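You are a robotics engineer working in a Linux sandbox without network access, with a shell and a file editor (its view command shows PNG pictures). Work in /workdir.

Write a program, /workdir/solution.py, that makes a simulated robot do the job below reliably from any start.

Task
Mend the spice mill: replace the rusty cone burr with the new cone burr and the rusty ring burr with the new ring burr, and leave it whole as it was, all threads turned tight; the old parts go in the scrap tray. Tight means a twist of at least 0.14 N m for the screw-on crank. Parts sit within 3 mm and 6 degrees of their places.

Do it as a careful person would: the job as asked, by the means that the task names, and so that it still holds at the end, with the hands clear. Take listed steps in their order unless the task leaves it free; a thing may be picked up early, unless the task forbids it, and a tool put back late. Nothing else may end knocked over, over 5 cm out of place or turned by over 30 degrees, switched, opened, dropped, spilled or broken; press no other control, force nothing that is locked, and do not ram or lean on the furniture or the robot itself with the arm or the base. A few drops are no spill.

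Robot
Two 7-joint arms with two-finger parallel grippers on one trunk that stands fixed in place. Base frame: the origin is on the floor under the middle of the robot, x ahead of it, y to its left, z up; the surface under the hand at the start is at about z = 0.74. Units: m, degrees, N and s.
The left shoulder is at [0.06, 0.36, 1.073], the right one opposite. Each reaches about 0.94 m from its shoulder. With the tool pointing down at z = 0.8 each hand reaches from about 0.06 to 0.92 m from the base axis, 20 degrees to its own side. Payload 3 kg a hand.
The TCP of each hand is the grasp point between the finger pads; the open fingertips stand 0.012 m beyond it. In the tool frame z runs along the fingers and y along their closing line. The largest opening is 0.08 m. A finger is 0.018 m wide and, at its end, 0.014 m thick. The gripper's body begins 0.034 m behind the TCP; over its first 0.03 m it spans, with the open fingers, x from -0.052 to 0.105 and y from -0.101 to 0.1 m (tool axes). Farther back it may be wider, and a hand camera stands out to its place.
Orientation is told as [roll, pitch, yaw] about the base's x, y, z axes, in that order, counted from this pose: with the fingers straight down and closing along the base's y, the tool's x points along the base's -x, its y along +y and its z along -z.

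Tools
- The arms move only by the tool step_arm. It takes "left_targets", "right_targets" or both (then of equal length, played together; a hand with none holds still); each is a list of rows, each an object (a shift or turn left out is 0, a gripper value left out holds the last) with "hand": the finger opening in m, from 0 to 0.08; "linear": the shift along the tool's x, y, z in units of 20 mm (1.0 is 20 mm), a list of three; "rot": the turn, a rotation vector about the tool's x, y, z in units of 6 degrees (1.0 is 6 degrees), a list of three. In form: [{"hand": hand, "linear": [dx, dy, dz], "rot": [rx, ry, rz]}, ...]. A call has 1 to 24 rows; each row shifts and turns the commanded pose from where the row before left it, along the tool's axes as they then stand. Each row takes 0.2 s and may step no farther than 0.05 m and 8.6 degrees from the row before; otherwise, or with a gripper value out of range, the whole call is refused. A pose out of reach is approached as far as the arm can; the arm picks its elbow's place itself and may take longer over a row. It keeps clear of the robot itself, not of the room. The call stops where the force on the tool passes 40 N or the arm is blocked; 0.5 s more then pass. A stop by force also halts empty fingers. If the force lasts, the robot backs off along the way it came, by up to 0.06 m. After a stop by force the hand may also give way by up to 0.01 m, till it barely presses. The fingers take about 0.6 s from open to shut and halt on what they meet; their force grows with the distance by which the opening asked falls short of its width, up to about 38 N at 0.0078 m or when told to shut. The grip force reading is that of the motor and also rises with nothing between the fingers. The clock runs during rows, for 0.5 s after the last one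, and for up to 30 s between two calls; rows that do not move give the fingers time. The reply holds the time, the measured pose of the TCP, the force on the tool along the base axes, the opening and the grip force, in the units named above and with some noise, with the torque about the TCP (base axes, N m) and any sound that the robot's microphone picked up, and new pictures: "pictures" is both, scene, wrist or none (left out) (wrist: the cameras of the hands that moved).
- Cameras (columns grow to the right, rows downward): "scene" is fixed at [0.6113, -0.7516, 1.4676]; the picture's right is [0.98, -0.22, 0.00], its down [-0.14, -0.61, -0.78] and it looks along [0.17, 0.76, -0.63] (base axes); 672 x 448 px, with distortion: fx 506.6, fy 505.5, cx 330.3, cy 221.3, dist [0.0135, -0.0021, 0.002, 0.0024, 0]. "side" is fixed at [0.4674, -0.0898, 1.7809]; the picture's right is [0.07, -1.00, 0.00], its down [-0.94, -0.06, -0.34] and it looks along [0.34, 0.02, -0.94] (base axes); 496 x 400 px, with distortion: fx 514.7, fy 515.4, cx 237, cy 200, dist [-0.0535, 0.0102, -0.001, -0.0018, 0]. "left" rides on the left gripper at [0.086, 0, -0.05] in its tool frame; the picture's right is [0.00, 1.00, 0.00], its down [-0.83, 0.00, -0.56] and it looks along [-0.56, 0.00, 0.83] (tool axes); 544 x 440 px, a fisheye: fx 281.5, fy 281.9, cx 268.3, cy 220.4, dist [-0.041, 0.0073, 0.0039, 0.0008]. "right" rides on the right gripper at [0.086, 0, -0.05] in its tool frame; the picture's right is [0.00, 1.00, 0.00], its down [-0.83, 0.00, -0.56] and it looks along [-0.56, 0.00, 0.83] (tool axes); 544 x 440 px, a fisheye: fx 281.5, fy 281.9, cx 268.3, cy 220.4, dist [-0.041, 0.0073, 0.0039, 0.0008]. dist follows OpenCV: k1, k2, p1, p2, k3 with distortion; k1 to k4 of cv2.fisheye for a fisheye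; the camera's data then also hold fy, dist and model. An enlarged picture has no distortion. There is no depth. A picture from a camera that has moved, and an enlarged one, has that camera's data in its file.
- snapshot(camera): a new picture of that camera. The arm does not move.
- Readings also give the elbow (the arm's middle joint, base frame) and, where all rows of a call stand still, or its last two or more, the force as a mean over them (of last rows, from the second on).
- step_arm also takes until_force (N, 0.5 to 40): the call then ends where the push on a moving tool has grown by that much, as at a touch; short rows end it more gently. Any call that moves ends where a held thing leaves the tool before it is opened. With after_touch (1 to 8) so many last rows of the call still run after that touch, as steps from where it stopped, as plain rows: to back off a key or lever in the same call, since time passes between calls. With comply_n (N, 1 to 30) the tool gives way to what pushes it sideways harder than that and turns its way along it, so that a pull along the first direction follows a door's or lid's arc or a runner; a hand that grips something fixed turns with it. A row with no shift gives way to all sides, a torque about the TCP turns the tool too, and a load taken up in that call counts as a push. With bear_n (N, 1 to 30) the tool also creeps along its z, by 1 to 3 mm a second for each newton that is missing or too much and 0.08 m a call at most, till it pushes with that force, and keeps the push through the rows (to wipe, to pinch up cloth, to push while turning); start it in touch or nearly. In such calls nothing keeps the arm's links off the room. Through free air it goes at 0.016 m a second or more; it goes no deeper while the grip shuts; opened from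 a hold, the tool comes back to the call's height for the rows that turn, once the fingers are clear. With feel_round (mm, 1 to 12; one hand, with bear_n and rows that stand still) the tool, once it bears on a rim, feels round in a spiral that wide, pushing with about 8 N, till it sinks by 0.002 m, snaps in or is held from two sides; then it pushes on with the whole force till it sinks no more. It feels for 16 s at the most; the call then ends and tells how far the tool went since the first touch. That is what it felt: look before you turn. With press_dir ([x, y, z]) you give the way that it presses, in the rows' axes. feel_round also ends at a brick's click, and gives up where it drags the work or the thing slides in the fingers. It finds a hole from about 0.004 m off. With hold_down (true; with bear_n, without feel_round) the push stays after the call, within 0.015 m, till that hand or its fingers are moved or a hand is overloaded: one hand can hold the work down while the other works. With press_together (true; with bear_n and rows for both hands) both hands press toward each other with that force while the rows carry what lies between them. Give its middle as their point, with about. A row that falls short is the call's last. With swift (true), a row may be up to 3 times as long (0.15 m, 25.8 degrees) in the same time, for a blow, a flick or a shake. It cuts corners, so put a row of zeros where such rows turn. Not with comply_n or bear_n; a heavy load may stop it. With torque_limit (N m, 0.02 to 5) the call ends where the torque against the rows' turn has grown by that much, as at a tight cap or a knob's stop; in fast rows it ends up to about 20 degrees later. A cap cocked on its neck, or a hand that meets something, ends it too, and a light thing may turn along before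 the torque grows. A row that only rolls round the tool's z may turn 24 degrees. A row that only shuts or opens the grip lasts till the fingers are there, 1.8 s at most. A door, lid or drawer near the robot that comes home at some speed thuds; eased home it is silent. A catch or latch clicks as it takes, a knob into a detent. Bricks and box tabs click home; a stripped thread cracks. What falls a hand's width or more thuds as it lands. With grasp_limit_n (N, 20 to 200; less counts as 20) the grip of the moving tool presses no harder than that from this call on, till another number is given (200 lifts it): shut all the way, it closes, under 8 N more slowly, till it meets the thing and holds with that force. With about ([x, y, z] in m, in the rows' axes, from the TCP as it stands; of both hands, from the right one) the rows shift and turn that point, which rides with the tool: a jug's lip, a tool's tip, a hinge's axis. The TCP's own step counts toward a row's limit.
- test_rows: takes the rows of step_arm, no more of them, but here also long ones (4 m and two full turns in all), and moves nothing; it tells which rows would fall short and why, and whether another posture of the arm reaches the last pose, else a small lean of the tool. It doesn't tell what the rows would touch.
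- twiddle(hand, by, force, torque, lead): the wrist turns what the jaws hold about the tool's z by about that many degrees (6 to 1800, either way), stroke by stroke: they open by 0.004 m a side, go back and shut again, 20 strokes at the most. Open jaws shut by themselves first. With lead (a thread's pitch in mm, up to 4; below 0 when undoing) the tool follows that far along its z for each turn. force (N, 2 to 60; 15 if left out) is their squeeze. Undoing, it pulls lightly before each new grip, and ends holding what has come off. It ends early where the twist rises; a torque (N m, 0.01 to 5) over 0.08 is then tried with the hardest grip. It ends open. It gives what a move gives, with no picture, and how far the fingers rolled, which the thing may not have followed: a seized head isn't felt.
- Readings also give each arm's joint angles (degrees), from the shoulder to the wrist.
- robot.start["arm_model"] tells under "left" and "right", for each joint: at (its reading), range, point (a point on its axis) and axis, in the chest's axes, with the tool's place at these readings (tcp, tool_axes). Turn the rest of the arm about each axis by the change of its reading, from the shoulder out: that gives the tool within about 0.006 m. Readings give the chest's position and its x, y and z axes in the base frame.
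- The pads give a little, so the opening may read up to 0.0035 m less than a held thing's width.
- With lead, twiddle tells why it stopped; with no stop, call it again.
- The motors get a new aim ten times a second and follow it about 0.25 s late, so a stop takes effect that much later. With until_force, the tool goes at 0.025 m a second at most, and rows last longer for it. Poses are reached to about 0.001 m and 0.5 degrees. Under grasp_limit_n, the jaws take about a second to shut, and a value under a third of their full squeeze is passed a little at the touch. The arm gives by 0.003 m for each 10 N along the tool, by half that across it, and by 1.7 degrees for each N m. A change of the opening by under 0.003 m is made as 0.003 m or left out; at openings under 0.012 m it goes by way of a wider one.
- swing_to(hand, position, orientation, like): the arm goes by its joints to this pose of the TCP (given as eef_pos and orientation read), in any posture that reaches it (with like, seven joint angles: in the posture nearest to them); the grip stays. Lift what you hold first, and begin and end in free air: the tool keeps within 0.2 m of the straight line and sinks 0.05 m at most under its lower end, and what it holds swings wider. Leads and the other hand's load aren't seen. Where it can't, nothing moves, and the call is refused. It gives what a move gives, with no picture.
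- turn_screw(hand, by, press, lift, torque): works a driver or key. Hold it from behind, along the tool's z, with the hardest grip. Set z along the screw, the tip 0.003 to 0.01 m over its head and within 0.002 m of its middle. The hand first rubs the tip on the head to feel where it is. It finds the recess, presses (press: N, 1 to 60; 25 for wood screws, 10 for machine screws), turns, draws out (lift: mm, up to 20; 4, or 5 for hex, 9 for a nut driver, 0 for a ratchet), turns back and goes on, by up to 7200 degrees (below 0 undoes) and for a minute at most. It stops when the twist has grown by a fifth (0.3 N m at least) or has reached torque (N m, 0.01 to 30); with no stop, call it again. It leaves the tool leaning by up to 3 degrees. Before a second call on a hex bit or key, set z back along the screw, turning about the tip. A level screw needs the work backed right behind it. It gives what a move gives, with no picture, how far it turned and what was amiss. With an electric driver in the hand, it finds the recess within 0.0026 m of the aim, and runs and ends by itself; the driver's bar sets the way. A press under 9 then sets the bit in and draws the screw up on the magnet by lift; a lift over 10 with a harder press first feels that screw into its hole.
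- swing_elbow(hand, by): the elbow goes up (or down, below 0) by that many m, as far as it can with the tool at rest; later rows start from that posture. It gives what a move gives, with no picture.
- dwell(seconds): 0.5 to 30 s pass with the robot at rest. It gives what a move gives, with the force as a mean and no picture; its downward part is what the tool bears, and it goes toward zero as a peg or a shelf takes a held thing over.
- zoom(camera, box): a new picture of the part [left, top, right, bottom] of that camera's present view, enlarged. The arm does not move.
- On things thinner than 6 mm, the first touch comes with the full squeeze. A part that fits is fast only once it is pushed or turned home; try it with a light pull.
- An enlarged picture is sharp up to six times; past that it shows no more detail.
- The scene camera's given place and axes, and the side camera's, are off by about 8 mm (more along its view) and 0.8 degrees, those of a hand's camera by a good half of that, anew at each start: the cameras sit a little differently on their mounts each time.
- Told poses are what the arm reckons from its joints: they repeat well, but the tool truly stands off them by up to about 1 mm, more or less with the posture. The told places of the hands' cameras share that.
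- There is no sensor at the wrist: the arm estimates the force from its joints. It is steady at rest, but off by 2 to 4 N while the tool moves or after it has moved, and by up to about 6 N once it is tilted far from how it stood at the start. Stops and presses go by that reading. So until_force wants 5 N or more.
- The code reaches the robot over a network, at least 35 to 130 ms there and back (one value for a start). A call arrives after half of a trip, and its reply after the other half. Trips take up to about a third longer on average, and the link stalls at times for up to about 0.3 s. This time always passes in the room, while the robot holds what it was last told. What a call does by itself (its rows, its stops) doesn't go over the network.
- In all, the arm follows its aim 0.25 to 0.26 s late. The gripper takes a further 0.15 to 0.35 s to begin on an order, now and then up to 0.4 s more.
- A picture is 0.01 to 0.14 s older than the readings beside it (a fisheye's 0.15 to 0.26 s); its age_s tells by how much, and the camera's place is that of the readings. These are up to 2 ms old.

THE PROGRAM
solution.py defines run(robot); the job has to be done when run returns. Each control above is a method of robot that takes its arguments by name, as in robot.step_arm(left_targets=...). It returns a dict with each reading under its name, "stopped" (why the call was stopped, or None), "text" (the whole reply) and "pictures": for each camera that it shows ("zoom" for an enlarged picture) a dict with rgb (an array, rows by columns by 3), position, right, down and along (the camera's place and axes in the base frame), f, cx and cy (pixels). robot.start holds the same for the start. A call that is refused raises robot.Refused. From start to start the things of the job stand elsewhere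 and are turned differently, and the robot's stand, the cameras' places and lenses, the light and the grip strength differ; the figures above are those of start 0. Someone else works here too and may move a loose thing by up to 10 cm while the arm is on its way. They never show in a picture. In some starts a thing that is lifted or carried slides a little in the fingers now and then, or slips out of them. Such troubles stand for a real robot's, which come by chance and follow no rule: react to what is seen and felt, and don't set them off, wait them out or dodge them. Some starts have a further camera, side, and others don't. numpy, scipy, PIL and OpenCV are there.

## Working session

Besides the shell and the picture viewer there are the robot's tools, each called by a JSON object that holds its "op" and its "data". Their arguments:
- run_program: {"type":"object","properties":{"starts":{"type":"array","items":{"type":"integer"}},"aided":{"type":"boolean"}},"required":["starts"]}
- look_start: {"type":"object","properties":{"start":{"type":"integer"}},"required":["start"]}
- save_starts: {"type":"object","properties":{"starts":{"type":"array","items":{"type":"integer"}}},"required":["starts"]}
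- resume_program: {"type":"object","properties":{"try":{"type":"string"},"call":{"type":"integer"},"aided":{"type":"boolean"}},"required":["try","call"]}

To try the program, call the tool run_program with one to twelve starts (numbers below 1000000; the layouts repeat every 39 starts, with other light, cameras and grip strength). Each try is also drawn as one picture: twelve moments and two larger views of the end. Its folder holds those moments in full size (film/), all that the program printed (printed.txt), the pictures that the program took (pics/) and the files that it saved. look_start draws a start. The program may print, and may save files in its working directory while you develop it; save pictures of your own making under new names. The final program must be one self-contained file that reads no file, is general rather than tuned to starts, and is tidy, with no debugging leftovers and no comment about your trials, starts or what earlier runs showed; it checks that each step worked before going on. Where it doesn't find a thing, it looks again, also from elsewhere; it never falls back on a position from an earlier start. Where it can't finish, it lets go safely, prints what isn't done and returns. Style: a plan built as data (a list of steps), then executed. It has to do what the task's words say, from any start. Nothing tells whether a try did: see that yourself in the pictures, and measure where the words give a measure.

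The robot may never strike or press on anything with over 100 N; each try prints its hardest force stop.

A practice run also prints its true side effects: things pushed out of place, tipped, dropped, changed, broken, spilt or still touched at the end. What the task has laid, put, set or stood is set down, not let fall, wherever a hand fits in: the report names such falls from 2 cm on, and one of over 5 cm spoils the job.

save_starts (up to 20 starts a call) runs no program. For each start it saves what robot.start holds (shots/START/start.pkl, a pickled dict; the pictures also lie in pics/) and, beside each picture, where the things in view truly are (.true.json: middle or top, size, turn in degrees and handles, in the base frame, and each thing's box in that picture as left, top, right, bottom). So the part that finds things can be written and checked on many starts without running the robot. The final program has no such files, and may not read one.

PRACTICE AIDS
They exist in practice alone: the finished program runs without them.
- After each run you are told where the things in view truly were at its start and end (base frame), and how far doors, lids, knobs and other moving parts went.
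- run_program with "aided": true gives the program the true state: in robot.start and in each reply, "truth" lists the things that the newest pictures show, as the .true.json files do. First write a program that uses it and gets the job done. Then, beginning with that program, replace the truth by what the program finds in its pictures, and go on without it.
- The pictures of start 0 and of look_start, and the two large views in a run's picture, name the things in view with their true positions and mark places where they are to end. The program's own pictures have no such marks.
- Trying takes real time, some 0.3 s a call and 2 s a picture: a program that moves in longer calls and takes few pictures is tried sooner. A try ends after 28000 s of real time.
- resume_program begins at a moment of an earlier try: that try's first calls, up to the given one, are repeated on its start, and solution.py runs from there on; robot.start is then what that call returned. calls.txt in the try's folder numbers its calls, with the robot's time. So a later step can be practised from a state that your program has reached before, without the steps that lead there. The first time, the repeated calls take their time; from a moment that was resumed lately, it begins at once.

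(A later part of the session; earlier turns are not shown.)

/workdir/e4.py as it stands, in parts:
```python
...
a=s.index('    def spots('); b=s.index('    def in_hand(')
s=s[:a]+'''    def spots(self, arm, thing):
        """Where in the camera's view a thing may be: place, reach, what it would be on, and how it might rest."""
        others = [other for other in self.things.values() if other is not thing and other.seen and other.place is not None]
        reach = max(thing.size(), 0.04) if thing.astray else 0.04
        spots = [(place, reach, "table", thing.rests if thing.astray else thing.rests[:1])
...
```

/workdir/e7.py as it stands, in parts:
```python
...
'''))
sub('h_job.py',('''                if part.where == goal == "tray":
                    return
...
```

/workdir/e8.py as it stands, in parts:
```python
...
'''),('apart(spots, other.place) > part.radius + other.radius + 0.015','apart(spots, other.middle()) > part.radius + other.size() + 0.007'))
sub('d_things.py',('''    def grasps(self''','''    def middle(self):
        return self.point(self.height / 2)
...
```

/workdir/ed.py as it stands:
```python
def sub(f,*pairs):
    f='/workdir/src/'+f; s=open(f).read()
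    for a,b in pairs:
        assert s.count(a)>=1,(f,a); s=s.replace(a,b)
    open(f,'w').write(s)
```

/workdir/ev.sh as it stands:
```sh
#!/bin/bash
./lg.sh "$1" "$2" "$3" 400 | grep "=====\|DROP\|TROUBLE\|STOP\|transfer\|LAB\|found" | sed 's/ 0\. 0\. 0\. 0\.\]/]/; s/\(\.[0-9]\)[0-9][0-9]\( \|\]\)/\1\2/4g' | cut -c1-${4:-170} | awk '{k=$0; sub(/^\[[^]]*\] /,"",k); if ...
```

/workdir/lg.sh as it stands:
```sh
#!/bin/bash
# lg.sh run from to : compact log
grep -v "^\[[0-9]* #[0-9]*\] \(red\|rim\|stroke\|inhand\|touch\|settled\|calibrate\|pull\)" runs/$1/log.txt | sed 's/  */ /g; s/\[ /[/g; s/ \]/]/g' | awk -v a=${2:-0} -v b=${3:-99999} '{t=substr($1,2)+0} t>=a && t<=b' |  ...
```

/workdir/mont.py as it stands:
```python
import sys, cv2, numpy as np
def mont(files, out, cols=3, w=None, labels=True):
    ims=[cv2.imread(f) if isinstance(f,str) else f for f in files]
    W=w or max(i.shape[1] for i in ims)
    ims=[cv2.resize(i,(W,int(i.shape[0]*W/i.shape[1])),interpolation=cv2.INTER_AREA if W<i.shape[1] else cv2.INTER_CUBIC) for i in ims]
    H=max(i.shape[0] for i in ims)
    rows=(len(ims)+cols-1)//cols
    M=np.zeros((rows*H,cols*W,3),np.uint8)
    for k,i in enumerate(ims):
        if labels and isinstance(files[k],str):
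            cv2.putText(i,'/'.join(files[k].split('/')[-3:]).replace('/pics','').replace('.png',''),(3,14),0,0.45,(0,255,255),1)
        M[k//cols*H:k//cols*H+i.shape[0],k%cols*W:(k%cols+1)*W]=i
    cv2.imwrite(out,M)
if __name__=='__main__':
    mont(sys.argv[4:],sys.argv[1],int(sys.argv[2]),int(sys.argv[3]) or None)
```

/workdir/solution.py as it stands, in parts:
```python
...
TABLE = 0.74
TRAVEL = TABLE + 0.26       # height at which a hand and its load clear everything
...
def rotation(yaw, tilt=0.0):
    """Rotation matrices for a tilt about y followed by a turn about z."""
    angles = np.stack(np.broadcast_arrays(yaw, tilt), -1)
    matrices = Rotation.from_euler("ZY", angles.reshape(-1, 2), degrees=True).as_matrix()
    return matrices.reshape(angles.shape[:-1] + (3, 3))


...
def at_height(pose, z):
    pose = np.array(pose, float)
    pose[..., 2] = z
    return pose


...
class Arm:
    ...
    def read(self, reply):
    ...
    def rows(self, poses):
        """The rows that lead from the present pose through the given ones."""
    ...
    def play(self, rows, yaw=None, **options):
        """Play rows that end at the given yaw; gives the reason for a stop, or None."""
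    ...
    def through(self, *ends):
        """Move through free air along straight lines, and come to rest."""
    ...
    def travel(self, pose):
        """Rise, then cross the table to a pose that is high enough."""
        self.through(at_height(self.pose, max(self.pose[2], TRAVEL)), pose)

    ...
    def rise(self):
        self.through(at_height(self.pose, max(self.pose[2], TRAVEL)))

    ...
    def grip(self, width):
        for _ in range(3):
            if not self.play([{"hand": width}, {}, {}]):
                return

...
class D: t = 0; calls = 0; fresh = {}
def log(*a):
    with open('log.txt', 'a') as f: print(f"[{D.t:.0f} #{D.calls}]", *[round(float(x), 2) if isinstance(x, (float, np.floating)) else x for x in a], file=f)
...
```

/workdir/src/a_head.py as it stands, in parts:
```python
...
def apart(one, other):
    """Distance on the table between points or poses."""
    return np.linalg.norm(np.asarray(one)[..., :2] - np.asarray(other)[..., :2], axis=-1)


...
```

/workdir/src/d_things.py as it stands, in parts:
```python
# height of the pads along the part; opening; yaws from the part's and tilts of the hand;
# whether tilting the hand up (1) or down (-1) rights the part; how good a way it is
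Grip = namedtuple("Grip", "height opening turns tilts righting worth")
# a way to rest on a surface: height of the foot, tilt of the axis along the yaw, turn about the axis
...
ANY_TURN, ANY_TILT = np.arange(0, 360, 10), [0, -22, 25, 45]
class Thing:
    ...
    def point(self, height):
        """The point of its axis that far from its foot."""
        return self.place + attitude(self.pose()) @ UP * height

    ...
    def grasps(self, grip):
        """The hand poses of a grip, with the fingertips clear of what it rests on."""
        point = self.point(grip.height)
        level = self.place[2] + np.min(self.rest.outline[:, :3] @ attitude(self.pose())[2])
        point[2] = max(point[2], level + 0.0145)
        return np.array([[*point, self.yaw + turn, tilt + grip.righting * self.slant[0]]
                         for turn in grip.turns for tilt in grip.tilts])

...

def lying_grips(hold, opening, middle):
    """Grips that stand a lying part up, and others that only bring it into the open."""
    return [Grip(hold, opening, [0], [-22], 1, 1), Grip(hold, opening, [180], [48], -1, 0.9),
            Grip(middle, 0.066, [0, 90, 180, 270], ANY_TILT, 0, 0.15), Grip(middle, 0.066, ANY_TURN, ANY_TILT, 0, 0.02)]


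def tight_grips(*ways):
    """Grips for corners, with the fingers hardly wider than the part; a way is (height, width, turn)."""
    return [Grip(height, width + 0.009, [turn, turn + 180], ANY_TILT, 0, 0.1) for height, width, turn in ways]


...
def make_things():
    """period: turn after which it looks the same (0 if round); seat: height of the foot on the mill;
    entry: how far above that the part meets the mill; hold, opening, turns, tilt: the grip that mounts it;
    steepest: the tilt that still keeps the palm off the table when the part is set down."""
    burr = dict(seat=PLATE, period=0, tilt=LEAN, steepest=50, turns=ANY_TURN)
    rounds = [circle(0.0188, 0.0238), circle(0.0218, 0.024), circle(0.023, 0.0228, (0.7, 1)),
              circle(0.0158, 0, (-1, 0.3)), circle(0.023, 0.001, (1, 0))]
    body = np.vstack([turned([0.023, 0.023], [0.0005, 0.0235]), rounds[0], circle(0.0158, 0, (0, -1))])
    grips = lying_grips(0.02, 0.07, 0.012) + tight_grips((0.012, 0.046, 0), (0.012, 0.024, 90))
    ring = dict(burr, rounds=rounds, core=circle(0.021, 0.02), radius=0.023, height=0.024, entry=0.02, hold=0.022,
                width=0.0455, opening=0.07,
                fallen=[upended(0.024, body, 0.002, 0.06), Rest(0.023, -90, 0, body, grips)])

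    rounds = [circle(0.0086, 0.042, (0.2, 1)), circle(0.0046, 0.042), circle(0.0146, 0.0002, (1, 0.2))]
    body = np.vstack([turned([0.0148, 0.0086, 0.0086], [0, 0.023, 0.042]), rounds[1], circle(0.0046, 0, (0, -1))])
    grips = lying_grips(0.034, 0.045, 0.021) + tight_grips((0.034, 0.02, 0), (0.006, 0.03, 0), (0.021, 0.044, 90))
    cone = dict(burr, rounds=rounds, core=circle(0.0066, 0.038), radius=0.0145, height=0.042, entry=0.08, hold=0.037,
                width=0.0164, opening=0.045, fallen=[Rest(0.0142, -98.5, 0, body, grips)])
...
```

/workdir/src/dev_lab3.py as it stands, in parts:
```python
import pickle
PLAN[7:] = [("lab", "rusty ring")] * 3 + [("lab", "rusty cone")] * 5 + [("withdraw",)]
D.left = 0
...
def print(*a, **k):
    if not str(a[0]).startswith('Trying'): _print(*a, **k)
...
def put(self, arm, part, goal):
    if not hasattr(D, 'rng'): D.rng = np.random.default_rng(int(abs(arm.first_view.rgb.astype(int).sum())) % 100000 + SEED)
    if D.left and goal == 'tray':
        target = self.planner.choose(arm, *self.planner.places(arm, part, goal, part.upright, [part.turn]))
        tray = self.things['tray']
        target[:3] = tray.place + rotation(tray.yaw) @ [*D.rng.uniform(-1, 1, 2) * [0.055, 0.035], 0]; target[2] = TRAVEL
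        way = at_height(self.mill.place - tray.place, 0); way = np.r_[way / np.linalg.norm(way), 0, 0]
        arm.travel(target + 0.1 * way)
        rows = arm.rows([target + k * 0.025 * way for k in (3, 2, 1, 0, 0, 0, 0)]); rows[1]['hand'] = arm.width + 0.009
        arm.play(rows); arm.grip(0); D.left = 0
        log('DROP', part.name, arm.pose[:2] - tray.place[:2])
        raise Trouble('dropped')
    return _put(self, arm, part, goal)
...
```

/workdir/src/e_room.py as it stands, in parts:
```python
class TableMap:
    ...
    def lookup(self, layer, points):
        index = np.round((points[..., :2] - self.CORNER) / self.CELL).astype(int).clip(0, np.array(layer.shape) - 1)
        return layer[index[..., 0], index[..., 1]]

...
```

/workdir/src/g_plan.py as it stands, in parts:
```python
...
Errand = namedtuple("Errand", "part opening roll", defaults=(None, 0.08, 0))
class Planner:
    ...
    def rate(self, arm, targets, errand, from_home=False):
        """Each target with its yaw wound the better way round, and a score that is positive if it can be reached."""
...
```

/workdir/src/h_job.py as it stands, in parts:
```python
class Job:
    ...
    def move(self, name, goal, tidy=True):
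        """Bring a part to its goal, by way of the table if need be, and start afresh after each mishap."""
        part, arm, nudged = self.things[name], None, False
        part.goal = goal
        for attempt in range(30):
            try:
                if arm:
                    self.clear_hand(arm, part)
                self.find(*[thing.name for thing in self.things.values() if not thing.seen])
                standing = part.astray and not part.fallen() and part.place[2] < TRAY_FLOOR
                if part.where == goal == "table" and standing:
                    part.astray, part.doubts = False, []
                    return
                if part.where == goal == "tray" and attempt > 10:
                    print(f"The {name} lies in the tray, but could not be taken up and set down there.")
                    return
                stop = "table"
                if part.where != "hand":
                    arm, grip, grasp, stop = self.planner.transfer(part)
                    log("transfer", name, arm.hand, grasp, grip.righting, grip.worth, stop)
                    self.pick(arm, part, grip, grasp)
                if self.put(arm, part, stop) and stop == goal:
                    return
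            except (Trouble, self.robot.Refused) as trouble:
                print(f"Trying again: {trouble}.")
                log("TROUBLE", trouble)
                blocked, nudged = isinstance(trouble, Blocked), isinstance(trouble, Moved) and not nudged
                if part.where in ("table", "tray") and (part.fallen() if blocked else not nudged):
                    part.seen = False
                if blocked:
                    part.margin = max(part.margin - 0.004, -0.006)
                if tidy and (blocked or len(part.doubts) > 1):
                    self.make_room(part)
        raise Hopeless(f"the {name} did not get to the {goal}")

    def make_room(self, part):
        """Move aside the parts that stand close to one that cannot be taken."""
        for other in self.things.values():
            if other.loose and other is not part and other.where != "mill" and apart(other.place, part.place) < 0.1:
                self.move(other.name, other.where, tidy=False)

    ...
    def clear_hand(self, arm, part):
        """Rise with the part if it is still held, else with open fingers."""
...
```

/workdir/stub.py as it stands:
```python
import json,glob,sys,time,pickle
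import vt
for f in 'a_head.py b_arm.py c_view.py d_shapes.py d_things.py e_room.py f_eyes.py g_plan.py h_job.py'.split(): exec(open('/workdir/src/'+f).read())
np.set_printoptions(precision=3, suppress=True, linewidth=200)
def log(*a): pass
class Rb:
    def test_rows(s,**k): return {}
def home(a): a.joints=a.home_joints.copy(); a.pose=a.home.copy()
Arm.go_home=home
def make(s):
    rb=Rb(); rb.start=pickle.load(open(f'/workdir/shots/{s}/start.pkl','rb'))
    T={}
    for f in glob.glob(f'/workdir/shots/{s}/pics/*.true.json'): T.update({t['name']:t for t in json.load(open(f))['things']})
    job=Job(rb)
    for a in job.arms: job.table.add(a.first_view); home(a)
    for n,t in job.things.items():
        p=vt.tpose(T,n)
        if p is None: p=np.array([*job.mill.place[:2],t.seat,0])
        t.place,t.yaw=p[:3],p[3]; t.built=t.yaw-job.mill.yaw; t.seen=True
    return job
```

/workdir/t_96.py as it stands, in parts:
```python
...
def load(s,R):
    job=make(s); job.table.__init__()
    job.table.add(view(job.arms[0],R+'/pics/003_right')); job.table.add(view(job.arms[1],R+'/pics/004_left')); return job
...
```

```bash
cd /workdir; for r in 29 19 11; do echo "== $r"; ./ev.sh 046_start$r 330 9999 140 | grep -v "STOP step" | head -48; done
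```

```text
== 29
[356 #233] found rusty ring tray 0.53 [0.75 0.381 0.754 0. 0. 0. 32.163 10.1] truth [0.75, 0.375, 0.7] 34 -73.0
[356 #233] transfer rusty ring left [0.754 0.369 0.772 -160. 45.] 0 0.25 table
[415 #261] found rusty ring table 0.72 [0.511 0.215 0.74 19.9] err [2.373 -0.4 0.] tilt 0
[415 #261] transfer rusty ring left [0.511 0.215 0.762 19.9 45.] 0 1.0 tray
[464 #290] LAB done rusty ring 185.6
[464 #290] ===== rusty ring
[464 #290] transfer rusty ring left [0.73 0.342 0.766 100.4 45.] 0 1.0 tray
[492 #307] DROP rusty ring [0.013 0.014]
[492 #307] TROUBLE dropped
[500 #313] found tray table 0.72 [0.739 0.327 0.74 15.757] err [5.5 0.2]
[503 #317] found rusty ring tray 0.64 [0.748 0.316 0.744 100.4] err [1.8 -0.4 0.] tilt 0
[503 #317] transfer rusty ring left [0.748 0.316 0.766 -79.6 45.] 0 1.0 tray
[533 #333] TROUBLE the left arm was stopped: stopped in row 6 (left hand): the held thing left the tool; the commanded pose is now the measu
[541 #339] found tray table 0.72 [0.735 0.326 0.74 15.656] err [2.0 -0.7]
[543 #343] found rusty ring tray 0.63 [0.757 0.317 0.744 100.4] err [1.8 -0.0 0.] tilt 0
[543 #343] transfer rusty ring left [0.757 0.317 0.766 -99.6 45.] 0 1.0 tray
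[595 #374] LAB done rusty ring 131.1
[595 #374] ===== rusty ring
[595 #374] transfer rusty ring left [0.74 0.31 0.766 -89.6 45.] 0 1.0 tray
[624 #392] DROP rusty ring [-0.055 0.008]
[624 #392] TROUBLE dropped
[632 #398] found tray table 0.67 [0.739 0.328 0.74 16.285] err [5.1 -0.0]
[649 #409] found rusty ring table 0.64 [0.973 0.148 0.74 120.4] err [0.384 -2.2 0.] tilt 0
[649 #409] TROUBLE no arm can take the rusty ring
   x29
[784 #493] STOPPED Traceback (most recent call last):
== 19
[355 #224] DROP rusty ring [-0.01 -0.013]
[355 #224] TROUBLE dropped
[363 #230] found tray table 0.73 [0.724 0.167 0.74 1.387] err [0.3 -0.6]
[364 #233] found rusty ring tray 0.74 [0.725 0.16 0.768 -29.8 -180. 0. 0. 0.] truth [0.725, 0.16, 0.756] 180 47.0
[364 #233] transfer rusty ring left [0.725 0.16 0.766 -119.8 -27.] 1 1 table
[420 #262] found rusty ring table 0.7 [0.487 0.184 0.763 19.0 -90. 0. 0. 0.] truth [0.475, 0.182, 0.7] 90 110.0
[428 #265] transfer rusty ring right [0.468 0.178 0.763 199.0 48.] -1 0.9 table
[482 #295] found rusty ring table 0.7 [0.45 0.174 0.74 -20.1] err [0.734 0.454 0.] tilt 0
[492 #298] transfer rusty ring left [0.45 0.174 0.762 19.9 45.] 0 1.0 tray
[534 #328] LAB done rusty ring 277.2
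[534 #328] ===== rusty ring
[534 #328] transfer rusty ring left [0.725 0.185 0.766 79.9 45.] 0 1.0 tray
[562 #346] DROP rusty ring [-0.011 0.021]
[562 #346] TROUBLE dropped
[570 #352] found tray table 0.72 [0.725 0.167 0.74 1.366] err [-0.3 -0.8]
[572 #356] found rusty ring tray 0.68 [0.737 0.177 0.744 39.9] err [0.7 -1.0 0.] tilt 0
[572 #356] transfer rusty ring left [0.737 0.177 0.766 89.9 45.] 0 1.0 tray
[620 #386] LAB done rusty ring 86.3
[620 #386] ===== rusty ring
[620 #386] transfer rusty ring left [0.726 0.184 0.766 79.8 45.] 0 1.0 tray
[650 #405] DROP rusty ring [-0.026 -0.011]
[650 #405] TROUBLE dropped
[658 #411] found tray table 0.71 [0.724 0.181 0.74 -2.12] err [-0.177 -0.8]
[669 #419] found rusty ring tray 0.68 [0.708 0.203 0.767 -4.8 -90. 0. 0. 0.] truth [0.695, 0.204, 0.7] 90 -95.0
[669 #419] transfer rusty ring left [0.696 0.204 0.767 85.1 25.] 0 0.1 table
[692 #432] TROUBLE the rusty ring is not in the left hand
[823 #521] STOPPED Traceback (most recent call last):
== 11
[334 #206] found tray table 0.76 [0.568 0.268 0.74 0.746]
[337 #209] found rusty ring table 0.75 [0.773 0.469 0.764 0. -180. 0. 0. 0.]
[337 #209] transfer rusty ring left [0.773 0.469 0.762 0. -27.] 1 1 table
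[391 #237] found rusty ring table 0.83 [0.355 0.176 0.763 -141.2 -90. 0. 0. 0.] truth [0.365, 0.183, 0.7] 90 129.0
[391 #237] transfer rusty ring left [0.37 0.189 0.763 38.756 48.] -1 0.9 table
[450 #264] found rusty ring table 0.89 [0.381 0.179 0.764 -360.2 -180. 0. 0. 0.] truth [0.381, 0.177, 0.7] 180 -137.0
[450 #264] transfer rusty ring left [0.381 0.179 0.762 -190.2 -27.] 1 1 table
[513 #294] found rusty ring table 0.78 [0.384 0.178 0.763 39.1 -90. 0. 0. 0.] truth [0.376, 0.17, 0.7] 90 130.0
[521 #297] transfer rusty ring right [0.369 0.166 0.763 39.1 -22.] 1 1 table
[574 #325] found rusty ring table 0.71 [0.415 -0.134 0.74 -80.1] err [0.934 0.7 0.] tilt 0
[584 #328] transfer rusty ring left [0.415 -0.134 0.762 -170.1 45.] 0 1.0 tray
[640 #360] LAB done rusty ring 355.2
[640 #360] ===== rusty ring
[640 #360] transfer rusty ring left [0.569 0.285 0.766 80.2 45.] 0 1.0 tray
[665 #374] DROP rusty ring [0.017 0.01]
[665 #374] TROUBLE dropped
[674 #380] found tray table 0.75 [0.568 0.269 0.74 0.766] err [-1.08 1.0]
[676 #384] found rusty ring tray 0.64 [0.565 0.268 0.744 170.2] err [-0.7 1.3 0.] tilt 0
[676 #384] transfer rusty ring left [0.565 0.268 0.766 -29.8 45.] 0 1.0 tray
[731 #414] LAB done rusty ring 91.1
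[731 #414] ===== rusty ring
[731 #414] transfer rusty ring left [0.569 0.287 0.766 80. 45.] 0 1.0 tray
[763 #433] DROP rusty ring [-0.005 -0.028]
[763 #433] TROUBLE dropped
[771 #439] found tray table 0.65 [0.569 0.273 0.74 0.798] err [-1.4 4.04]
[774 #442] found rusty ring tray 0.63 [0.564 0.237 0.744 280.] err [-1.1 1.1 0.] tilt 0
[774 #442] transfer rusty ring left [0.564 0.237 0.766 90. 45.] 0 1.0 tray
[822 #469] LAB done rusty ring 91.3
[822 #469] ===== rusty cone
[822 #469] transfer rusty cone left [0.534 0.025 0.865 0. 45.] 0 1.0 tray
[854 #485] DROP rusty cone [0.01 -0.009]
[854 #485] TROUBLE dropped
[860 #491] found tray table 0.73 [0.569 0.27 0.74 0.818] err [-1.199 1.6]
[876 #502] found rusty cone tray 0.61 [0.589 0.238 0.758 -114.6 -98.5 0. 0. 0.] truth [0.598, 0.255, 0.7] 99 1.0
[876 #502] transfer rusty cone left [0.598 0.257 0.758 -24.6 0.] 0 0.1 table
[937 #530] found rusty cone table 0.74 [0.431 -0.13 0.754 -330.227 -98.5 0. 0. 0.] truth [0.413, -0.142, 0.7] 99 144.0
[937 #530] transfer rusty cone left [0.402 -0.147 0.754 -150.2 48.] -1 0.9 table
[1004 #563] found rusty cone table 0.92 [0.394 -0.139 0.74 -360.] err [0. 0.85 0.] tilt 0
[1004 #563] transfer rusty cone left [0.394 -0.139 0.777 -160. 45.] 0 1.0 tray
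[1054 #591] LAB done rusty cone 232.4
[1054 #591] ===== rusty cone
[1054 #591] transfer rusty cone left [0.617 0.244 0.781 -40.4 45.] 0 1.0 tray
[1080 #606] DROP rusty cone [-0.027 0.005]
[1080 #606] TROUBLE dropped
[1087 #612] found tray table 0.76 [0.569 0.27 0.74 0.441] err [-0.76 1.116]
[1090 #615] found rusty cone tray 0.85 [0.543 0.253 0.744 -240.4] err [-0.9 1.6 0.] tilt 0
[1090 #615] transfer rusty cone left [0.543 0.253 0.781 -130.4 45.] 0 1.0 tray
[1142 #644] LAB done rusty cone 87.7
```

```bash
cd /workdir && ./ev.sh 046_start2 330 9999 150 | grep -v "STOP step" | head -50; ./ev.sh 046_start2 330 9999 150 | wc -l
```

```text
[370 #152] found crank table 0.56 [0.55 -0.531 0.764 -28.187 -167. 0. 0. 0.] truth [0.521, -0.514, 0.7] 167 -118.0
[370 #152] transfer crank right [0.549 -0.53 0.759 -28.187 0.] 0 0.15 table
[483 #180] found crank table 0.65 [0.81 -0.913 0.73 -180.19 0. 0. 9.473 30.354] truth [0.521, -0.524, 0.7] 167 -90.0
[483 #180] TROUBLE no arm can take the crank
[642 #200] found crank table 0.55 [0.556 -0.523 0.764 -360.6 -167. 0. 0. 0.] truth [0.521, -0.524, 0.7] 167 -90.0
[642 #200] transfer crank right [0.554 -0.523 0.759 -0.6 -27.] 1 1 table
[728 #228] found crank table 0.64 [0.496 -0.533 0.754 -174.6 -90. 90. 0. 0.] truth [0.518, -0.561, 0.7] 90 -85.0
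[728 #228] transfer crank right [0.514 -0.531 0.755 5.3 48.] -1 0.9 table
[766 #241] TROUBLE the right arm was stopped: stopped in row 5 (right hand): the held thing left the tool; the commanded pose is now the measured one
[773 #247] found crank table 0.68 [0.576 -0.473 0.754 -11.8 -90. -90. 0. 0.] truth [0.551, -0.498, 0.7] 90 79.0
[773 #247] transfer crank right [0.558 -0.469 0.755 -11.8 -22.] 1 1 table
[838 #275] found crank table 0.7 [0.596 -0.492 0.74 -93.465] err [0.04 -1.23 0.] tilt 0
[838 #275] transfer hopper right [0.559 -0.113 0.903 100.4 0.] 0 1.0 table
[902 #305] ===== rusty ring
[908 #308] transfer rusty ring left [0.56 -0.113 0.85 20. 45.] 0 1.0 tray
[938 #324] DROP rusty ring [-0.002 0.004]
[938 #324] TROUBLE dropped
[946 #330] found tray table 0.75 [0.674 0.121 0.74 -0.109] err [-1.2 0.7]
[948 #334] found rusty ring tray 0.69 [0.663 0.103 0.744 0.] err [-0.91 1.5 0.] tilt 0
[948 #334] transfer rusty ring left [0.663 0.103 0.766 -70. 45.] 0 1.0 tray
[991 #358] LAB done rusty ring 88.6
[991 #358] ===== rusty ring
[991 #358] transfer rusty ring left [0.673 0.103 0.766 -100.4 45.] 0 1.0 tray
[1021 #377] DROP rusty ring [-0.055 0.016]
[1021 #377] TROUBLE dropped
[1029 #383] found tray table 0.75 [0.674 0.121 0.74 -0.289]
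[1047 #395] found rusty ring table 0.72 [0.935 0.107 0.764 -30.4 -180. 0. 0. 0.]
[1047 #395] TROUBLE no arm can take the rusty ring
[1057 #401] found rusty ring table 0.67 [0.936 0.107 0.764 -30.4 -180. 0. 0. 0.]
[1057 #401] TROUBLE no arm can take the rusty ring
[1101 #433] found rusty ring table 0.54 [0.936 0.107 0.764 -30.4 -180. 0. 0. 0.]
[1101 #433] TROUBLE no arm can take the rusty ring
[1236 #523] found rusty ring table 0.4 [0.936 0.107 0.764 -30.4 -180. 0. 0. 0.]
[1236 #523] TROUBLE no arm can take the rusty ring
[1377 #617] found rusty ring table 0.25 [0.937 0.107 0.764 -30.4 -180. 0. 0. 0.]
[1377 #617] TROUBLE no arm can take the rusty ring
[1516 #711] found rusty ring table 0.09 [0.936 0.107 0.764 -30.4 -180. 0. 0. 0.]
[1516 #711] TROUBLE no arm can take the rusty ring
[1659 #804] found rusty ring table -0.06 [0.936 0.107 0.764 -30.4 -180. 0. 0. 0.]
[1659 #804] TROUBLE no arm can take the rusty ring
[1805 #896] found rusty ring table -0.2 [0.936 0.107 0.764 -30.4 -180. 0. 0. 0.]
[1805 #896] TROUBLE no arm can take the rusty ring
[1949 #989] found rusty ring table -0.35 [0.936 0.107 0.764 -30.4 -180. 0. 0. 0.]
[1949 #989] TROUBLE no arm can take the rusty ring
[2093 #1084] found rusty ring table -0.53 [0.936 0.108 0.764 -30.4 -180. 0. 0. 0.]
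[2093 #1084] TROUBLE no arm can take the rusty ring
[2237 #1177] found rusty ring table -0.66 [0.936 0.107 0.764 -30.4 -180. 0. 0. 0.]
[2237 #1177] TROUBLE no arm can take the rusty ring
[2377 #1268] found rusty ring table -0.82 [0.936 0.107 0.764 -30.4 -180. 0. 0. 0.]
[2377 #1268] TROUBLE no arm can take the rusty ring
86
```

```bash
cd /workdir && ./lg.sh 046_start19 660 830 170 | head -30; P=runs/046_start19/pics; L=$(ls $P | grep -E "_(left|right).png" | tail -14 | sed "s#^#$P/#"); python3 mont.py m1.png 4 340 $L runs/046_start2/pics/$(ls runs/046_start2/pics | grep _left.png | tail -1) runs/046_start29/pics/$(ls runs/046_start29/pics | grep _left.png | tail -1)
```

```text
[660 #414] find rusty ring table [0.724 0.181 0.744] 0.6 [0.707 0.202 0.767 -4.668 -90. 0. 0. 0.] truth [0.695, 0.204, 0.767] 90 -95.0
[669 #419] find rusty ring table [0.724 0.181 0.744] 0.68 [0.708 0.203 0.767 -4.882 -90. 0. 0. 0.] truth [0.695, 0.204, 0.767] 90 -95.0
[669 #419] found rusty ring tray 0.68 [0.708 0.203 0.767 -4.882 -90. 0. 0. 0.] truth [0.695, 0.204, 0.767] 90 -95.0
[669 #419] transfer rusty ring left [0.696 0.204 0.767 85.118 25.] 0 0.1 table
[681 #423] sight rusty ring 0.83 [0.056 -0.436 0. 0.125 0. 0. 0. 0.] truth [0.695, 0.204, 0.767] 90 -95.0
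[685 #426] sight rusty ring 0.77 [-0.305 1.368 0. -0.075 0. 0. 0. 0.] truth [0.695, 0.204, 0.767] 90 -95.0
[692 #432] TROUBLE the rusty ring is not in the left hand
[800 #509] find rusty ring table [0.702 -0.3 0.74] 0.62 [0.744 -0.297 0.74 -4.833 0. 0. 0. 0.] truth [0.441, 0.414, 1.092] 52 -91.0
[823 #521] STOPPED Traceback (most recent call last):
```

View /workdir/m1.png

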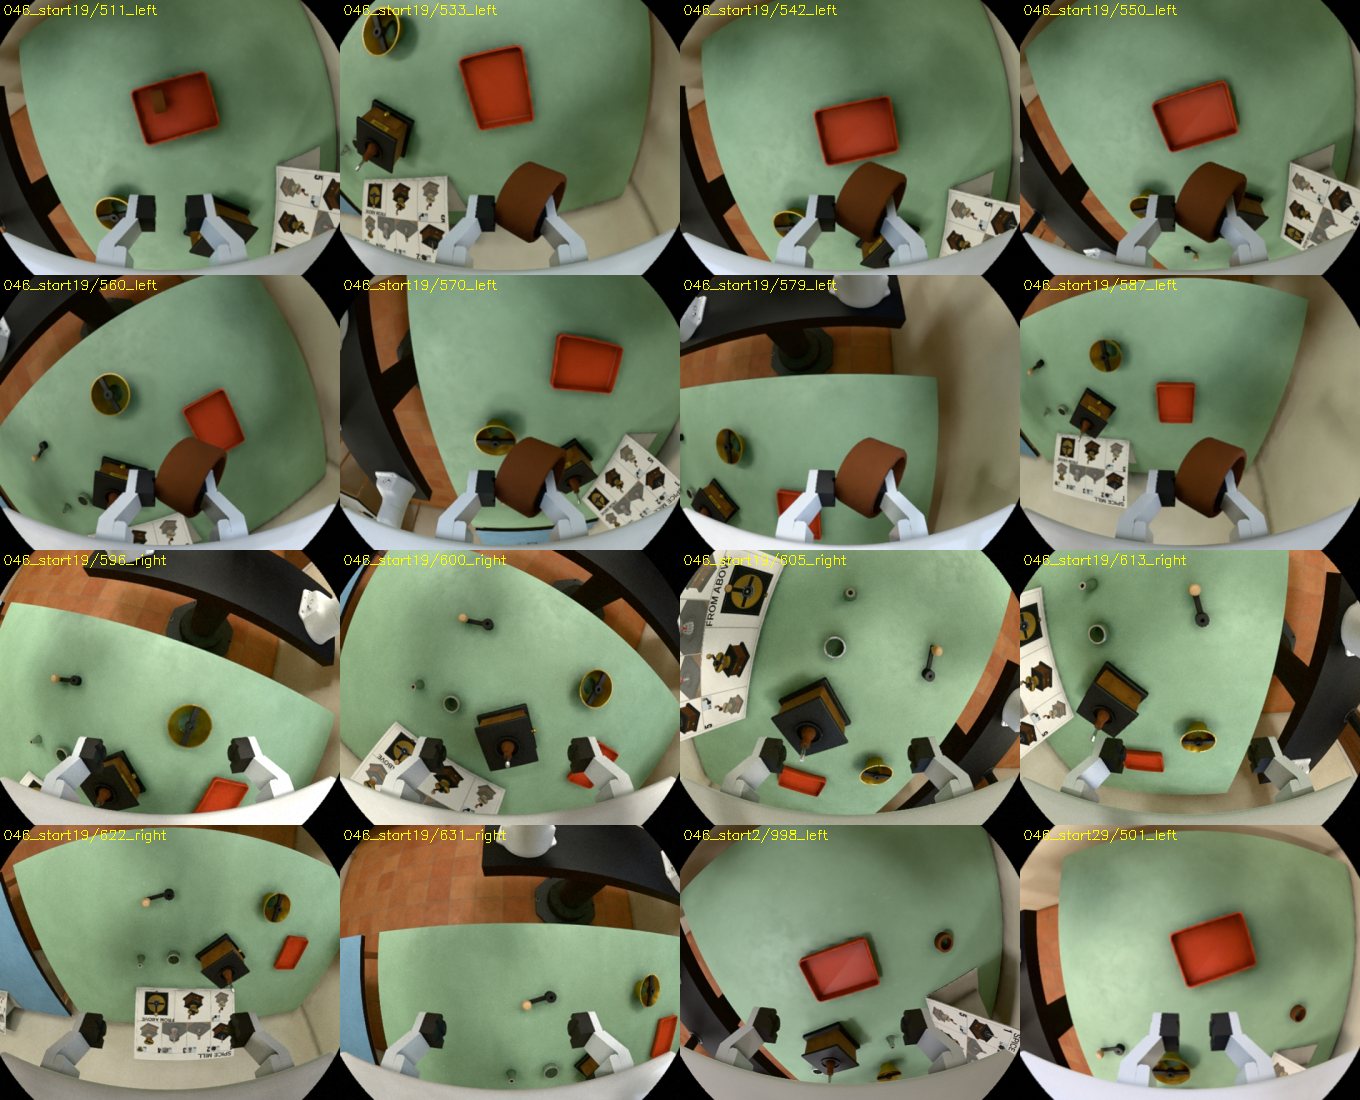

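```bash
cd /workdir && cat t_96.py | head -20; cat > t_far.py <<'EOF'
from t_96 import *
for s,d,place,rest in (2,'runs/046_start2',[0.936,0.107,0.764],1),(29,'runs/046_start29',[0.973,0.148,0.74],0):
    try: job=load(s,d)
    except Exception as e: print(s,e); continue
    T=job.things; P=job.planner; th=T['rusty ring']; th.where='table'; th.goal='tray'; th.place=np.array(place); th.rest=th.rests[rest]; th.margin=-0.006
    arm=job.arms[1]
    print(s,'to_tall',job.table.lookup(job.table.to_tall,th.place), 'dist', apart(th.place,arm.shoulder))
    for tilt in (-30,-22,0,25,45,55,65):
        g=th.grasps(Grip(th.rest.grips[0].height,0.06,ANY_TURN,[tilt],0,1))
        cl=P.clearance; P.clearance=lambda *a: np.ones(len(a[1]))
        k=P.rate(arm,g,Errand(th,0.06),from_home=True)[1]; P.clearance=cl
        sc=P.rate(arm,g,Errand(th,0.06),from_home=True)[1]
        print(tilt,'kin',k.max().round(2),g[k>0,3].astype(int),'all',sc.max().round(2),g[sc>0,3].astype(int))
EOF
python3 t_far.py; ls shots | tr '\n' ' '
```

```text
from stub import *
from PIL import Image
def view(arm,f):
    j=json.load(open(f+'.json')); j['rgb']=np.array(Image.open(f+'.png').convert('RGB')); return View(arm,j)
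def load(s,R):
    job=make(s); job.table.__init__()
    job.table.add(view(job.arms[0],R+'/pics/003_right')); job.table.add(view(job.arms[1],R+'/pics/004_left')); return job
def show(P,arm,gr,th,n=3):
    w,s=P.rate(arm,gr,th,from_home=True); k=np.argsort(-s)[:n]; return [(w[i].round(2).tolist(),round(float(s[i]),2)) for i in k]
if __name__=='__main__':
    job=load(0,'runs/041_start78'); T=job.things; P=job.planner
    T['crank'].place=np.array([0.59,-0.49,TABLE]);T['crank'].where='table';T['hopper'].place=np.array([0.52,-0.035,TABLE]);T['hopper'].where='table'
    th=T['rusty ring']
    for arm in job.arms:
        print(arm.hand,'pick',show(P,arm,th.grasps(th.rest.grips[0]),th))
        print(arm.hand,'tray',show(P,arm,P.places(arm,th,'tray',45,ANY_TURN)[0],th))
    job=load(18,'runs/041_start96'); T=job.things; P=job.planner
    T['crank'].place=np.array([0.688,0.1,TABLE]);T['crank'].where='table'; th=T['hopper']; th.where='table'
    for rest in th.rests[0],th.rests[2]:
        th.rest=rest; th.place=np.array([0.235,0.429,TABLE+rest.rise]); th.yaw=89
2 to_tall 0.15193799 dist 0.9118309108601222
-30 kin -3.61 [] all -3.74 []
-22 kin -3.61 [] all -3.76 []
0 kin -3.61 [] all -29.91 []
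25 kin -3.61 [] all -3.88 []
45 kin -0.15 [] all -29.91 []
55 kin -0.15 [] all -3.64 []
65 kin -0.15 [] all -3.61 []
29 [Errno 2] No such file or directory: '/workdir/shots/29/start.pkl'
0 1 10 11 12 13 14 15 16 17 18 19 2 3 4 43 46 5 6 7 8 9 
```

```bash
cd /workdir && python3 - <<'EOF'
from ed import sub
sub('d_things.py',
("""# whether tilting the hand up (1) or down (-1) rights the part; how good a way it is
Grip = namedtuple("Grip", "height opening turns tilts righting worth")""",
"""# whether tilting the hand up (1) or down (-1) rights the part; how good a way it is; how far above the axis it is
Grip = namedtuple("Grip", "height opening turns tilts righting worth lift", defaults=[0.0])"""),
("point[2] = max(point[2], level + 0.0145)","point[2] = max(point[2] + grip.lift, level + 0.0145)"),
('''def lying_grips(hold, opening, middle):
    """Grips that stand a lying part up, and others that only bring it into the open."""
    return [Grip(hold, opening, [0], [-22], 1, 1), Grip(hold, opening, [180], [48], -1, 0.9),
            Grip(middle, 0.066, [0, 90, 180, 270], ANY_TILT, 0, 0.15), Grip(middle, 0.066, ANY_TURN, ANY_TILT, 0, 0.02)]
''','''def lying_grips(hold, opening, middle, turns=ANY_TURN):
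    """Grips that stand a lying part up, and others that only bring it into the open."""
    square = [turn for turn in turns if turn % 90 == 0]
    return [Grip(hold, opening, [0], [-22], 1, 1), Grip(hold, opening, [180], [48], -1, 0.9),
            Grip(middle, 0.066, square, ANY_TILT, 0, 0.15), Grip(middle, 0.066, turns, ANY_TILT, 0, 0.02)]
'''),
("""    grips = lying_grips(0.02, 0.07, 0.012) + tight_grips((0.012, 0.046, 0), (0.012, 0.024, 90))
""","""    by_faces = Grip(0.012, 0.036, [90, 270], [0], 0, 0.1, lift=0.019)   # at its top, or a finger goes into the bore
    grips = [*lying_grips(0.02, 0.07, 0.012, [0, 180, -20, 20, 160, 200]), *tight_grips((0.012, 0.046, 0)), by_faces]
"""))
sub('h_job.py',
("""        part, arm, nudged = self.things[name], None, False
        part.goal = goal
        for attempt in range(30):
            try:
                if arm:
                    self.clear_hand(arm, part)
""","""        part, arm, nudged, crowded, patience = self.things[name], None, False, False, 30
        part.goal = goal
        while patience > 0:
            patience -= 1
            try:
                if arm:
                    self.clear_hand(arm, part)
                if tidy and crowded:
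                    crowded = False
                    self.make_room(part)
"""),
("and attempt > 10:","and patience < 10:"),
("""                    part.margin = max(part.margin - 0.004, -0.006)
                if tidy and (blocked or len(part.doubts) > 1):
                    self.make_room(part)
""","""                    part.margin, patience = max(part.margin - 0.004, -0.006), patience - 2
                crowded = blocked or len(part.doubts) > 1
"""))
s=open('src/dev_lab3.py').read()
a=s.index("        target[:3] = tray.place"); b=s.index("        log('DROP'")
s=s[:a]+'''        corner = D.rng.choice([-1, 1], 2) * D.rng.uniform(0.5, 1, 2)
        target[:3] = tray.place + rotation(tray.yaw) @ [*corner * [0.05, 0.03], 0]; target[2] = TRAVEL
        arm.travel(target)
        low = at_height(target, TABLE + 0.075)
        for tilt in D.rng.permutation([-25, -25, 0] if 'cone' in part.name else [-28, -28, -28, 45]):
            low[4] = tilt
            reply = self.robot.test_rows(**{f"{arm.hand}_targets": arm.rows([at_height(low, TRAVEL), low])})
            if not any("fall short" in key for key in reply): break
        else: low[4] = target[4]
        arm.through(at_height(low, TRAVEL - 0.05), low)
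        arm.play([{'hand': arm.width + 0.012}, {}, {}, {}]); arm.rest(); arm.load = None; arm.rise(); arm.grip(0); arm.load = part; D.left = 0
'''+s[b:]
s=s.replace('[("lab", "rusty ring")] * 3 + [("lab", "rusty cone")] * 5','[("lab", "rusty ring")] * 3 + [("lab", "rusty cone")] * 3')
open('src/dev_lab4.py','w').write(s)
EOF
python3 mkfinal.py && cp solution.py final_v2.py; sed -n '/    def move/,/def withdraw/p' solution.py
```

```text
1346 lines
    def move(self, name, goal, tidy=True):
        """Bring a part to its goal, by way of the table if need be, and start afresh after each mishap."""
        part, arm, nudged, crowded, patience = self.things[name], None, False, False, 30
        part.goal = goal
        while patience > 0:
            patience -= 1
            try:
                if arm:
                    self.clear_hand(arm, part)
                if tidy and crowded:
                    crowded = False
                    self.make_room(part)
                self.find(*[thing.name for thing in self.things.values() if not thing.seen])
                standing = part.astray and not part.fallen() and part.place[2] < TRAY_FLOOR
                if part.where == goal == "table" and standing:
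                    part.astray, part.doubts = False, []
                    return
                if part.where == goal == "tray" and patience < 10:
                    print(f"The {name} lies in the tray, but could not be taken up and set down there.")
                    return
                stop = "table"
                if part.where != "hand":
                    arm, grip, grasp, stop = self.planner.transfer(part)
                    self.pick(arm, part, grip, grasp)
                if self.put(arm, part, stop) and stop == goal:
                    return
            except (Trouble, self.robot.Refused) as trouble:
                print(f"Trying again: {trouble}.")
                blocked, nudged = isinstance(trouble, Blocked), isinstance(trouble, Moved) and not nudged
                if part.where in ("table", "tray") and (part.fallen() if blocked else not nudged):
                    part.seen = False
                if blocked:
                    part.margin, patience = max(part.margin - 0.004, -0.006), patience - 2
                crowded = blocked or len(part.doubts) > 1
        raise Hopeless(f"the {name} did not get to the {goal}")

    def make_room(self, part):
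        """Move aside the parts that stand close to one that cannot be taken."""
        for other in self.things.values():
            if other.loose and other is not part and other.where != "mill" and apart(other.place, part.place) < 0.1:
                self.move(other.name, other.where, tidy=False)

    def withdraw(self):
```

```bash
cd /workdir && ./mk
```

```text
1397 ../solution.py
```

{"op": "run_program", "data": {"starts": [29]}}

```text
start 29: the program ran to its end; ended at 3798 s after 1408 calls; force stops 0; side effects: none; picture: runs/047_start29/film.png
truly, at the start (base frame, m): spice mill middle [0.616, -0.169, 0.824], turned -88.0 degrees; new cone burr middle [0.787, -0.155, 0.761], turned 88.0 degrees; new ring burr middle [0.695, -0.356, 0.752], turned 51.0 degrees; hopper middle [0.619, -0.169, 0.865], turned -88.0 degrees; screw-on crank middle [0.649, -0.168, 0.915], turned -88.0 degrees; rusty cone burr middle [0.619, -0.169, 0.849], turned -88.0 degrees; rusty ring burr middle [0.619, -0.169, 0.84], turned -88.0 degrees; scrap top [0.725, 0.22, 0.744], turned -90.0 degrees; scrap tray middle [0.725, 0.22, 0.752], turned -90.0 degrees
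truly, at the end (base frame, m): spice mill middle [0.616, -0.169, 0.824], turned -88.0 degrees; new cone burr middle [0.618, -0.169, 0.849], turned 82.0 degrees; new ring burr middle [0.619, -0.169, 0.84], turned 54.0 degrees; hopper middle [0.619, -0.169, 0.894], turned -95.0 degrees; screw-on crank middle [0.563, -0.554, 0.759], turned -166.0 degrees; rusty cone burr middle [0.677, 0.193, 0.765], turned 81.0 degrees; rusty ring burr middle [0.725, 0.237, 0.756], turned -68.0 degrees; scrap top [0.725, 0.22, 0.744], turned -90.0 degrees
Trying again: the right arm was stopped: stopped in row 7 (right hand): the held thing left the tool; the commanded pose is now the measured one.
Trying again: the right arm was stopped: stopped in row 19 (right hand): the held thing left the tool; the commanded pose is now the measured one.
Trying again: the hopper has been moved.
Trying again: the hopper has been moved.
Trying again: the hopper has been moved.
Trying again: the hopper has been moved.
Trying again: the hopper has been moved.
Trying again: the hopper has been moved.
Trying again: the hopper has been moved.
Trying again: the hopper has been moved.
Trying again: the hopper has been moved.
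Trying again: the hopper has been moved.
Trying again: the hopper has been moved.
Trying again: no arm can take the hopper.
Trying again: the hopper has been moved.
Trying again: the hopper has been moved.
Stopped: the hopper is not to be found. Not done:
('move', 'hopper', 'mill')
('move', 'crank', 'mill')
('withdraw',)
```

```bash
cd /workdir; ./lg.sh 047_start29 480 2000 175 | grep -v "TROUBLE\|STOP" | head -50; P=runs/047_start29/pics; ls $P | grep png | awk -F_ '$1>=395 && $1<=520' | tr '\n' ' '
```

```text
[493 #294] feel -1.68 [1.004 0.616]
[496 #297] sight new cone 0.62 [0.862 0.646 0. 0. 0. 0. 0. 0.]
[498 #298] transfer new ring right [0.697 -0.357 0.762 -70. 45.] 0 1.0 mill
[504 #301] sight new ring 0.9 [-2.104 -0.37 0. 0. 0. 0. 0. 0.]
[507 #304] sight new ring 0.85 [-0.197 1.347 0. 0. 0. 0. 0. 0.]
[520 #313] HEARD heard: thud
[528 #319] find new ring table [0.686 -0.356 0.74] 0.52 [0.693 -0.354 0.74 0. 0. 0. 0. 0.]
[528 #320] find new ring table [0.726 -0.364 0.74] 0.57 [0.693 -0.354 0.74 0. 0. 0. 0. 0.]
[528 #321] find new ring table [0.71 -0.324 0.74] 0.54 [0.693 -0.354 0.74 0. 0. 0. 0. 0.]
[528 #322] find new ring table [0.67 -0.32 0.74] 0.5 [0.693 -0.354 0.74 0. 0. 0. 0. 0.]
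[528 #323] find new ring table [0.702 -0.396 0.74] 0.58 [0.693 -0.354 0.74 0. 0. 0. 0. 0.]
[528 #324] find new ring table [0.695 -0.356 0.74] 0.53 [0.693 -0.354 0.74 0. 0. 0. 0. 0.]
[544 #327] find new ring table [0.698 -0.348 0.74] 0.74 [0.692 -0.354 0.74 0. 0. 0. 0. 0.]
[544 #327] find new ring table [0.698 -0.348 0.74] 0.46 [0.692 -0.354 0.755 0. -180. 0. 6.101 -7.857]
[544 #327] found new ring table 0.74 [0.692 -0.354 0.74 0. 0. 0. 0. 0.]
[544 #327] transfer new ring right [0.692 -0.354 0.762 -40. 45.] 0 1.0 mill
[555 #330] sight new ring 0.88 [0.746 -0.808 0. 0. 0. 0. 0. 0.]
[559 #334] sight new ring 0.85 [-0.564 0.965 0. 0. 0. 0. 0. 0.]
[571 #341] put new ring mill [0.618 -0.169 0.85 -40. 45.]
[574 #343] sight mill 0.47 [0.499 -0.315 0. -0.041 0. 0. 0. 0.]
[592 #356] sight new ring 0.8 [-0.062 0.156 0. 0. 0. 0. 0. 0.]
[594 #357] transfer hopper right [0.484 0.07 0.809 0.301 0.] 0 1.0 mill
[600 #360] sight hopper 0.82 [1.156 -0.093 0. 0. 0. 0. 0. 0.]
[604 #364] sight hopper 0.71 [-0.868 0. 0. 0.367 0. 0. 0. 0.]
[613 #369] put hopper mill [0.619 -0.17 0.889 91.627 0.]
[860 #431] find hopper table [0.619 -0.17 0.828] 0.46 [0.626 -0.164 0.833 -155.177 -38.048 0. 0. 0.]
[860 #434] found hopper table 0.46 [0.626 -0.164 0.833 -155.177 -38.048 0. 0. 0.]
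[860 #434] transfer hopper right [0.656 -0.15 0.876 24.823 33.048] -1 1 table
[897 #437] sight hopper 0.34 [-12.629 0.331 -6.769 11.935 22.227 0. 0. 0.]
[901 #440] transfer hopper right [0.615 -0.162 0.835 -123.242 35.] 0 0.1 table
[909 #443] sight hopper 0.37 [-1.482 -16.497 18.922 -18.397 -3.079 0. 0. 0.]
[1154 #504] find hopper table [0.619 -0.17 0.828] 0.44 [0.625 -0.164 0.833 -155.354 -38.286 0. 0. 0.]
[1315 #545] found hopper table 0.29 [0.625 -0.164 0.833 -155.354 -38.286 0. 0. 0.]
[1330 #548] transfer hopper right [0.656 -0.15 0.877 24.646 33.286] -1 1 table
[1335 #551] sight hopper 0.34 [-12.683 3.106 -3.682 -10.102 24.968 0. 0. 0.]
[1340 #554] transfer hopper right [0.614 -0.161 0.839 194.544 35.] 0 0.1 table
[1350 #558] sight hopper 0.44 [0.016 -13.872 14.216 -9.023 -1.981 0. 0. 0.]
[1597 #620] find hopper table [0.619 -0.17 0.828] 0.46 [0.625 -0.164 0.834 -155.325 -38.024 0. 0. 0.]
[1762 #666] found hopper table 0.16 [0.625 -0.164 0.834 -155.325 -38.024 0. 0. 0.]
[1776 #669] transfer hopper right [0.656 -0.15 0.877 24.675 33.024] -1 1 table
[1781 #672] sight hopper 0.35 [-14.236 -10.23 9.928 -13.436 15.331 0. 0. 0.]
[1786 #675] transfer hopper right [0.632 -0.17 0.894 11.239 5.694] -1 0.5 table
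[1791 #678] sight hopper 0.58 [-6.309 0.805 22.16 7.266 -5.98 0. 0. 0.]
396_right.png 397_zoom.png 398_zoom.png 399_zoom.png 400_zoom.png 401_zoom.png 402_zoom.png 405_right.png 406_zoom.png 411_zoom.png 415_zoom.png 425_zoom.png 426_zoom.png 431_zoom.png 439_zoom.png 444_zoom.png 448_zoom.png 462_right.png 463_zoom.png 464_zoom.png 465_zoom.png 466_zoom.png 467_zoom.png 469_zoom.png 470_zoom.png 473_right.png 474_zoom.png 475_zoom.png 476_zoom.png 477_zoom.png 479_zoom.png 480_zoom.png 481_zoom.png 482_zoom.png 485_right.png 486_zoom.png 487_zoom.png 488_zoom.png 490_zoom.png 491_zoom.png 492_zoom.png 493_zoom.png 496_right.png 497_zoom.png 498_zoom.png 499_zoom.png 500_zoom.png 502_zoom.png 503_zoom.png 504_zoom.png 507_right.png 508_zoom.png 509_zoom.png 510_zoom.png 511_zoom.png 515_right.png 516_zoom.png 517_zoom.png 518_zoom.png 519_zoom.png 520_zoom.png 
```

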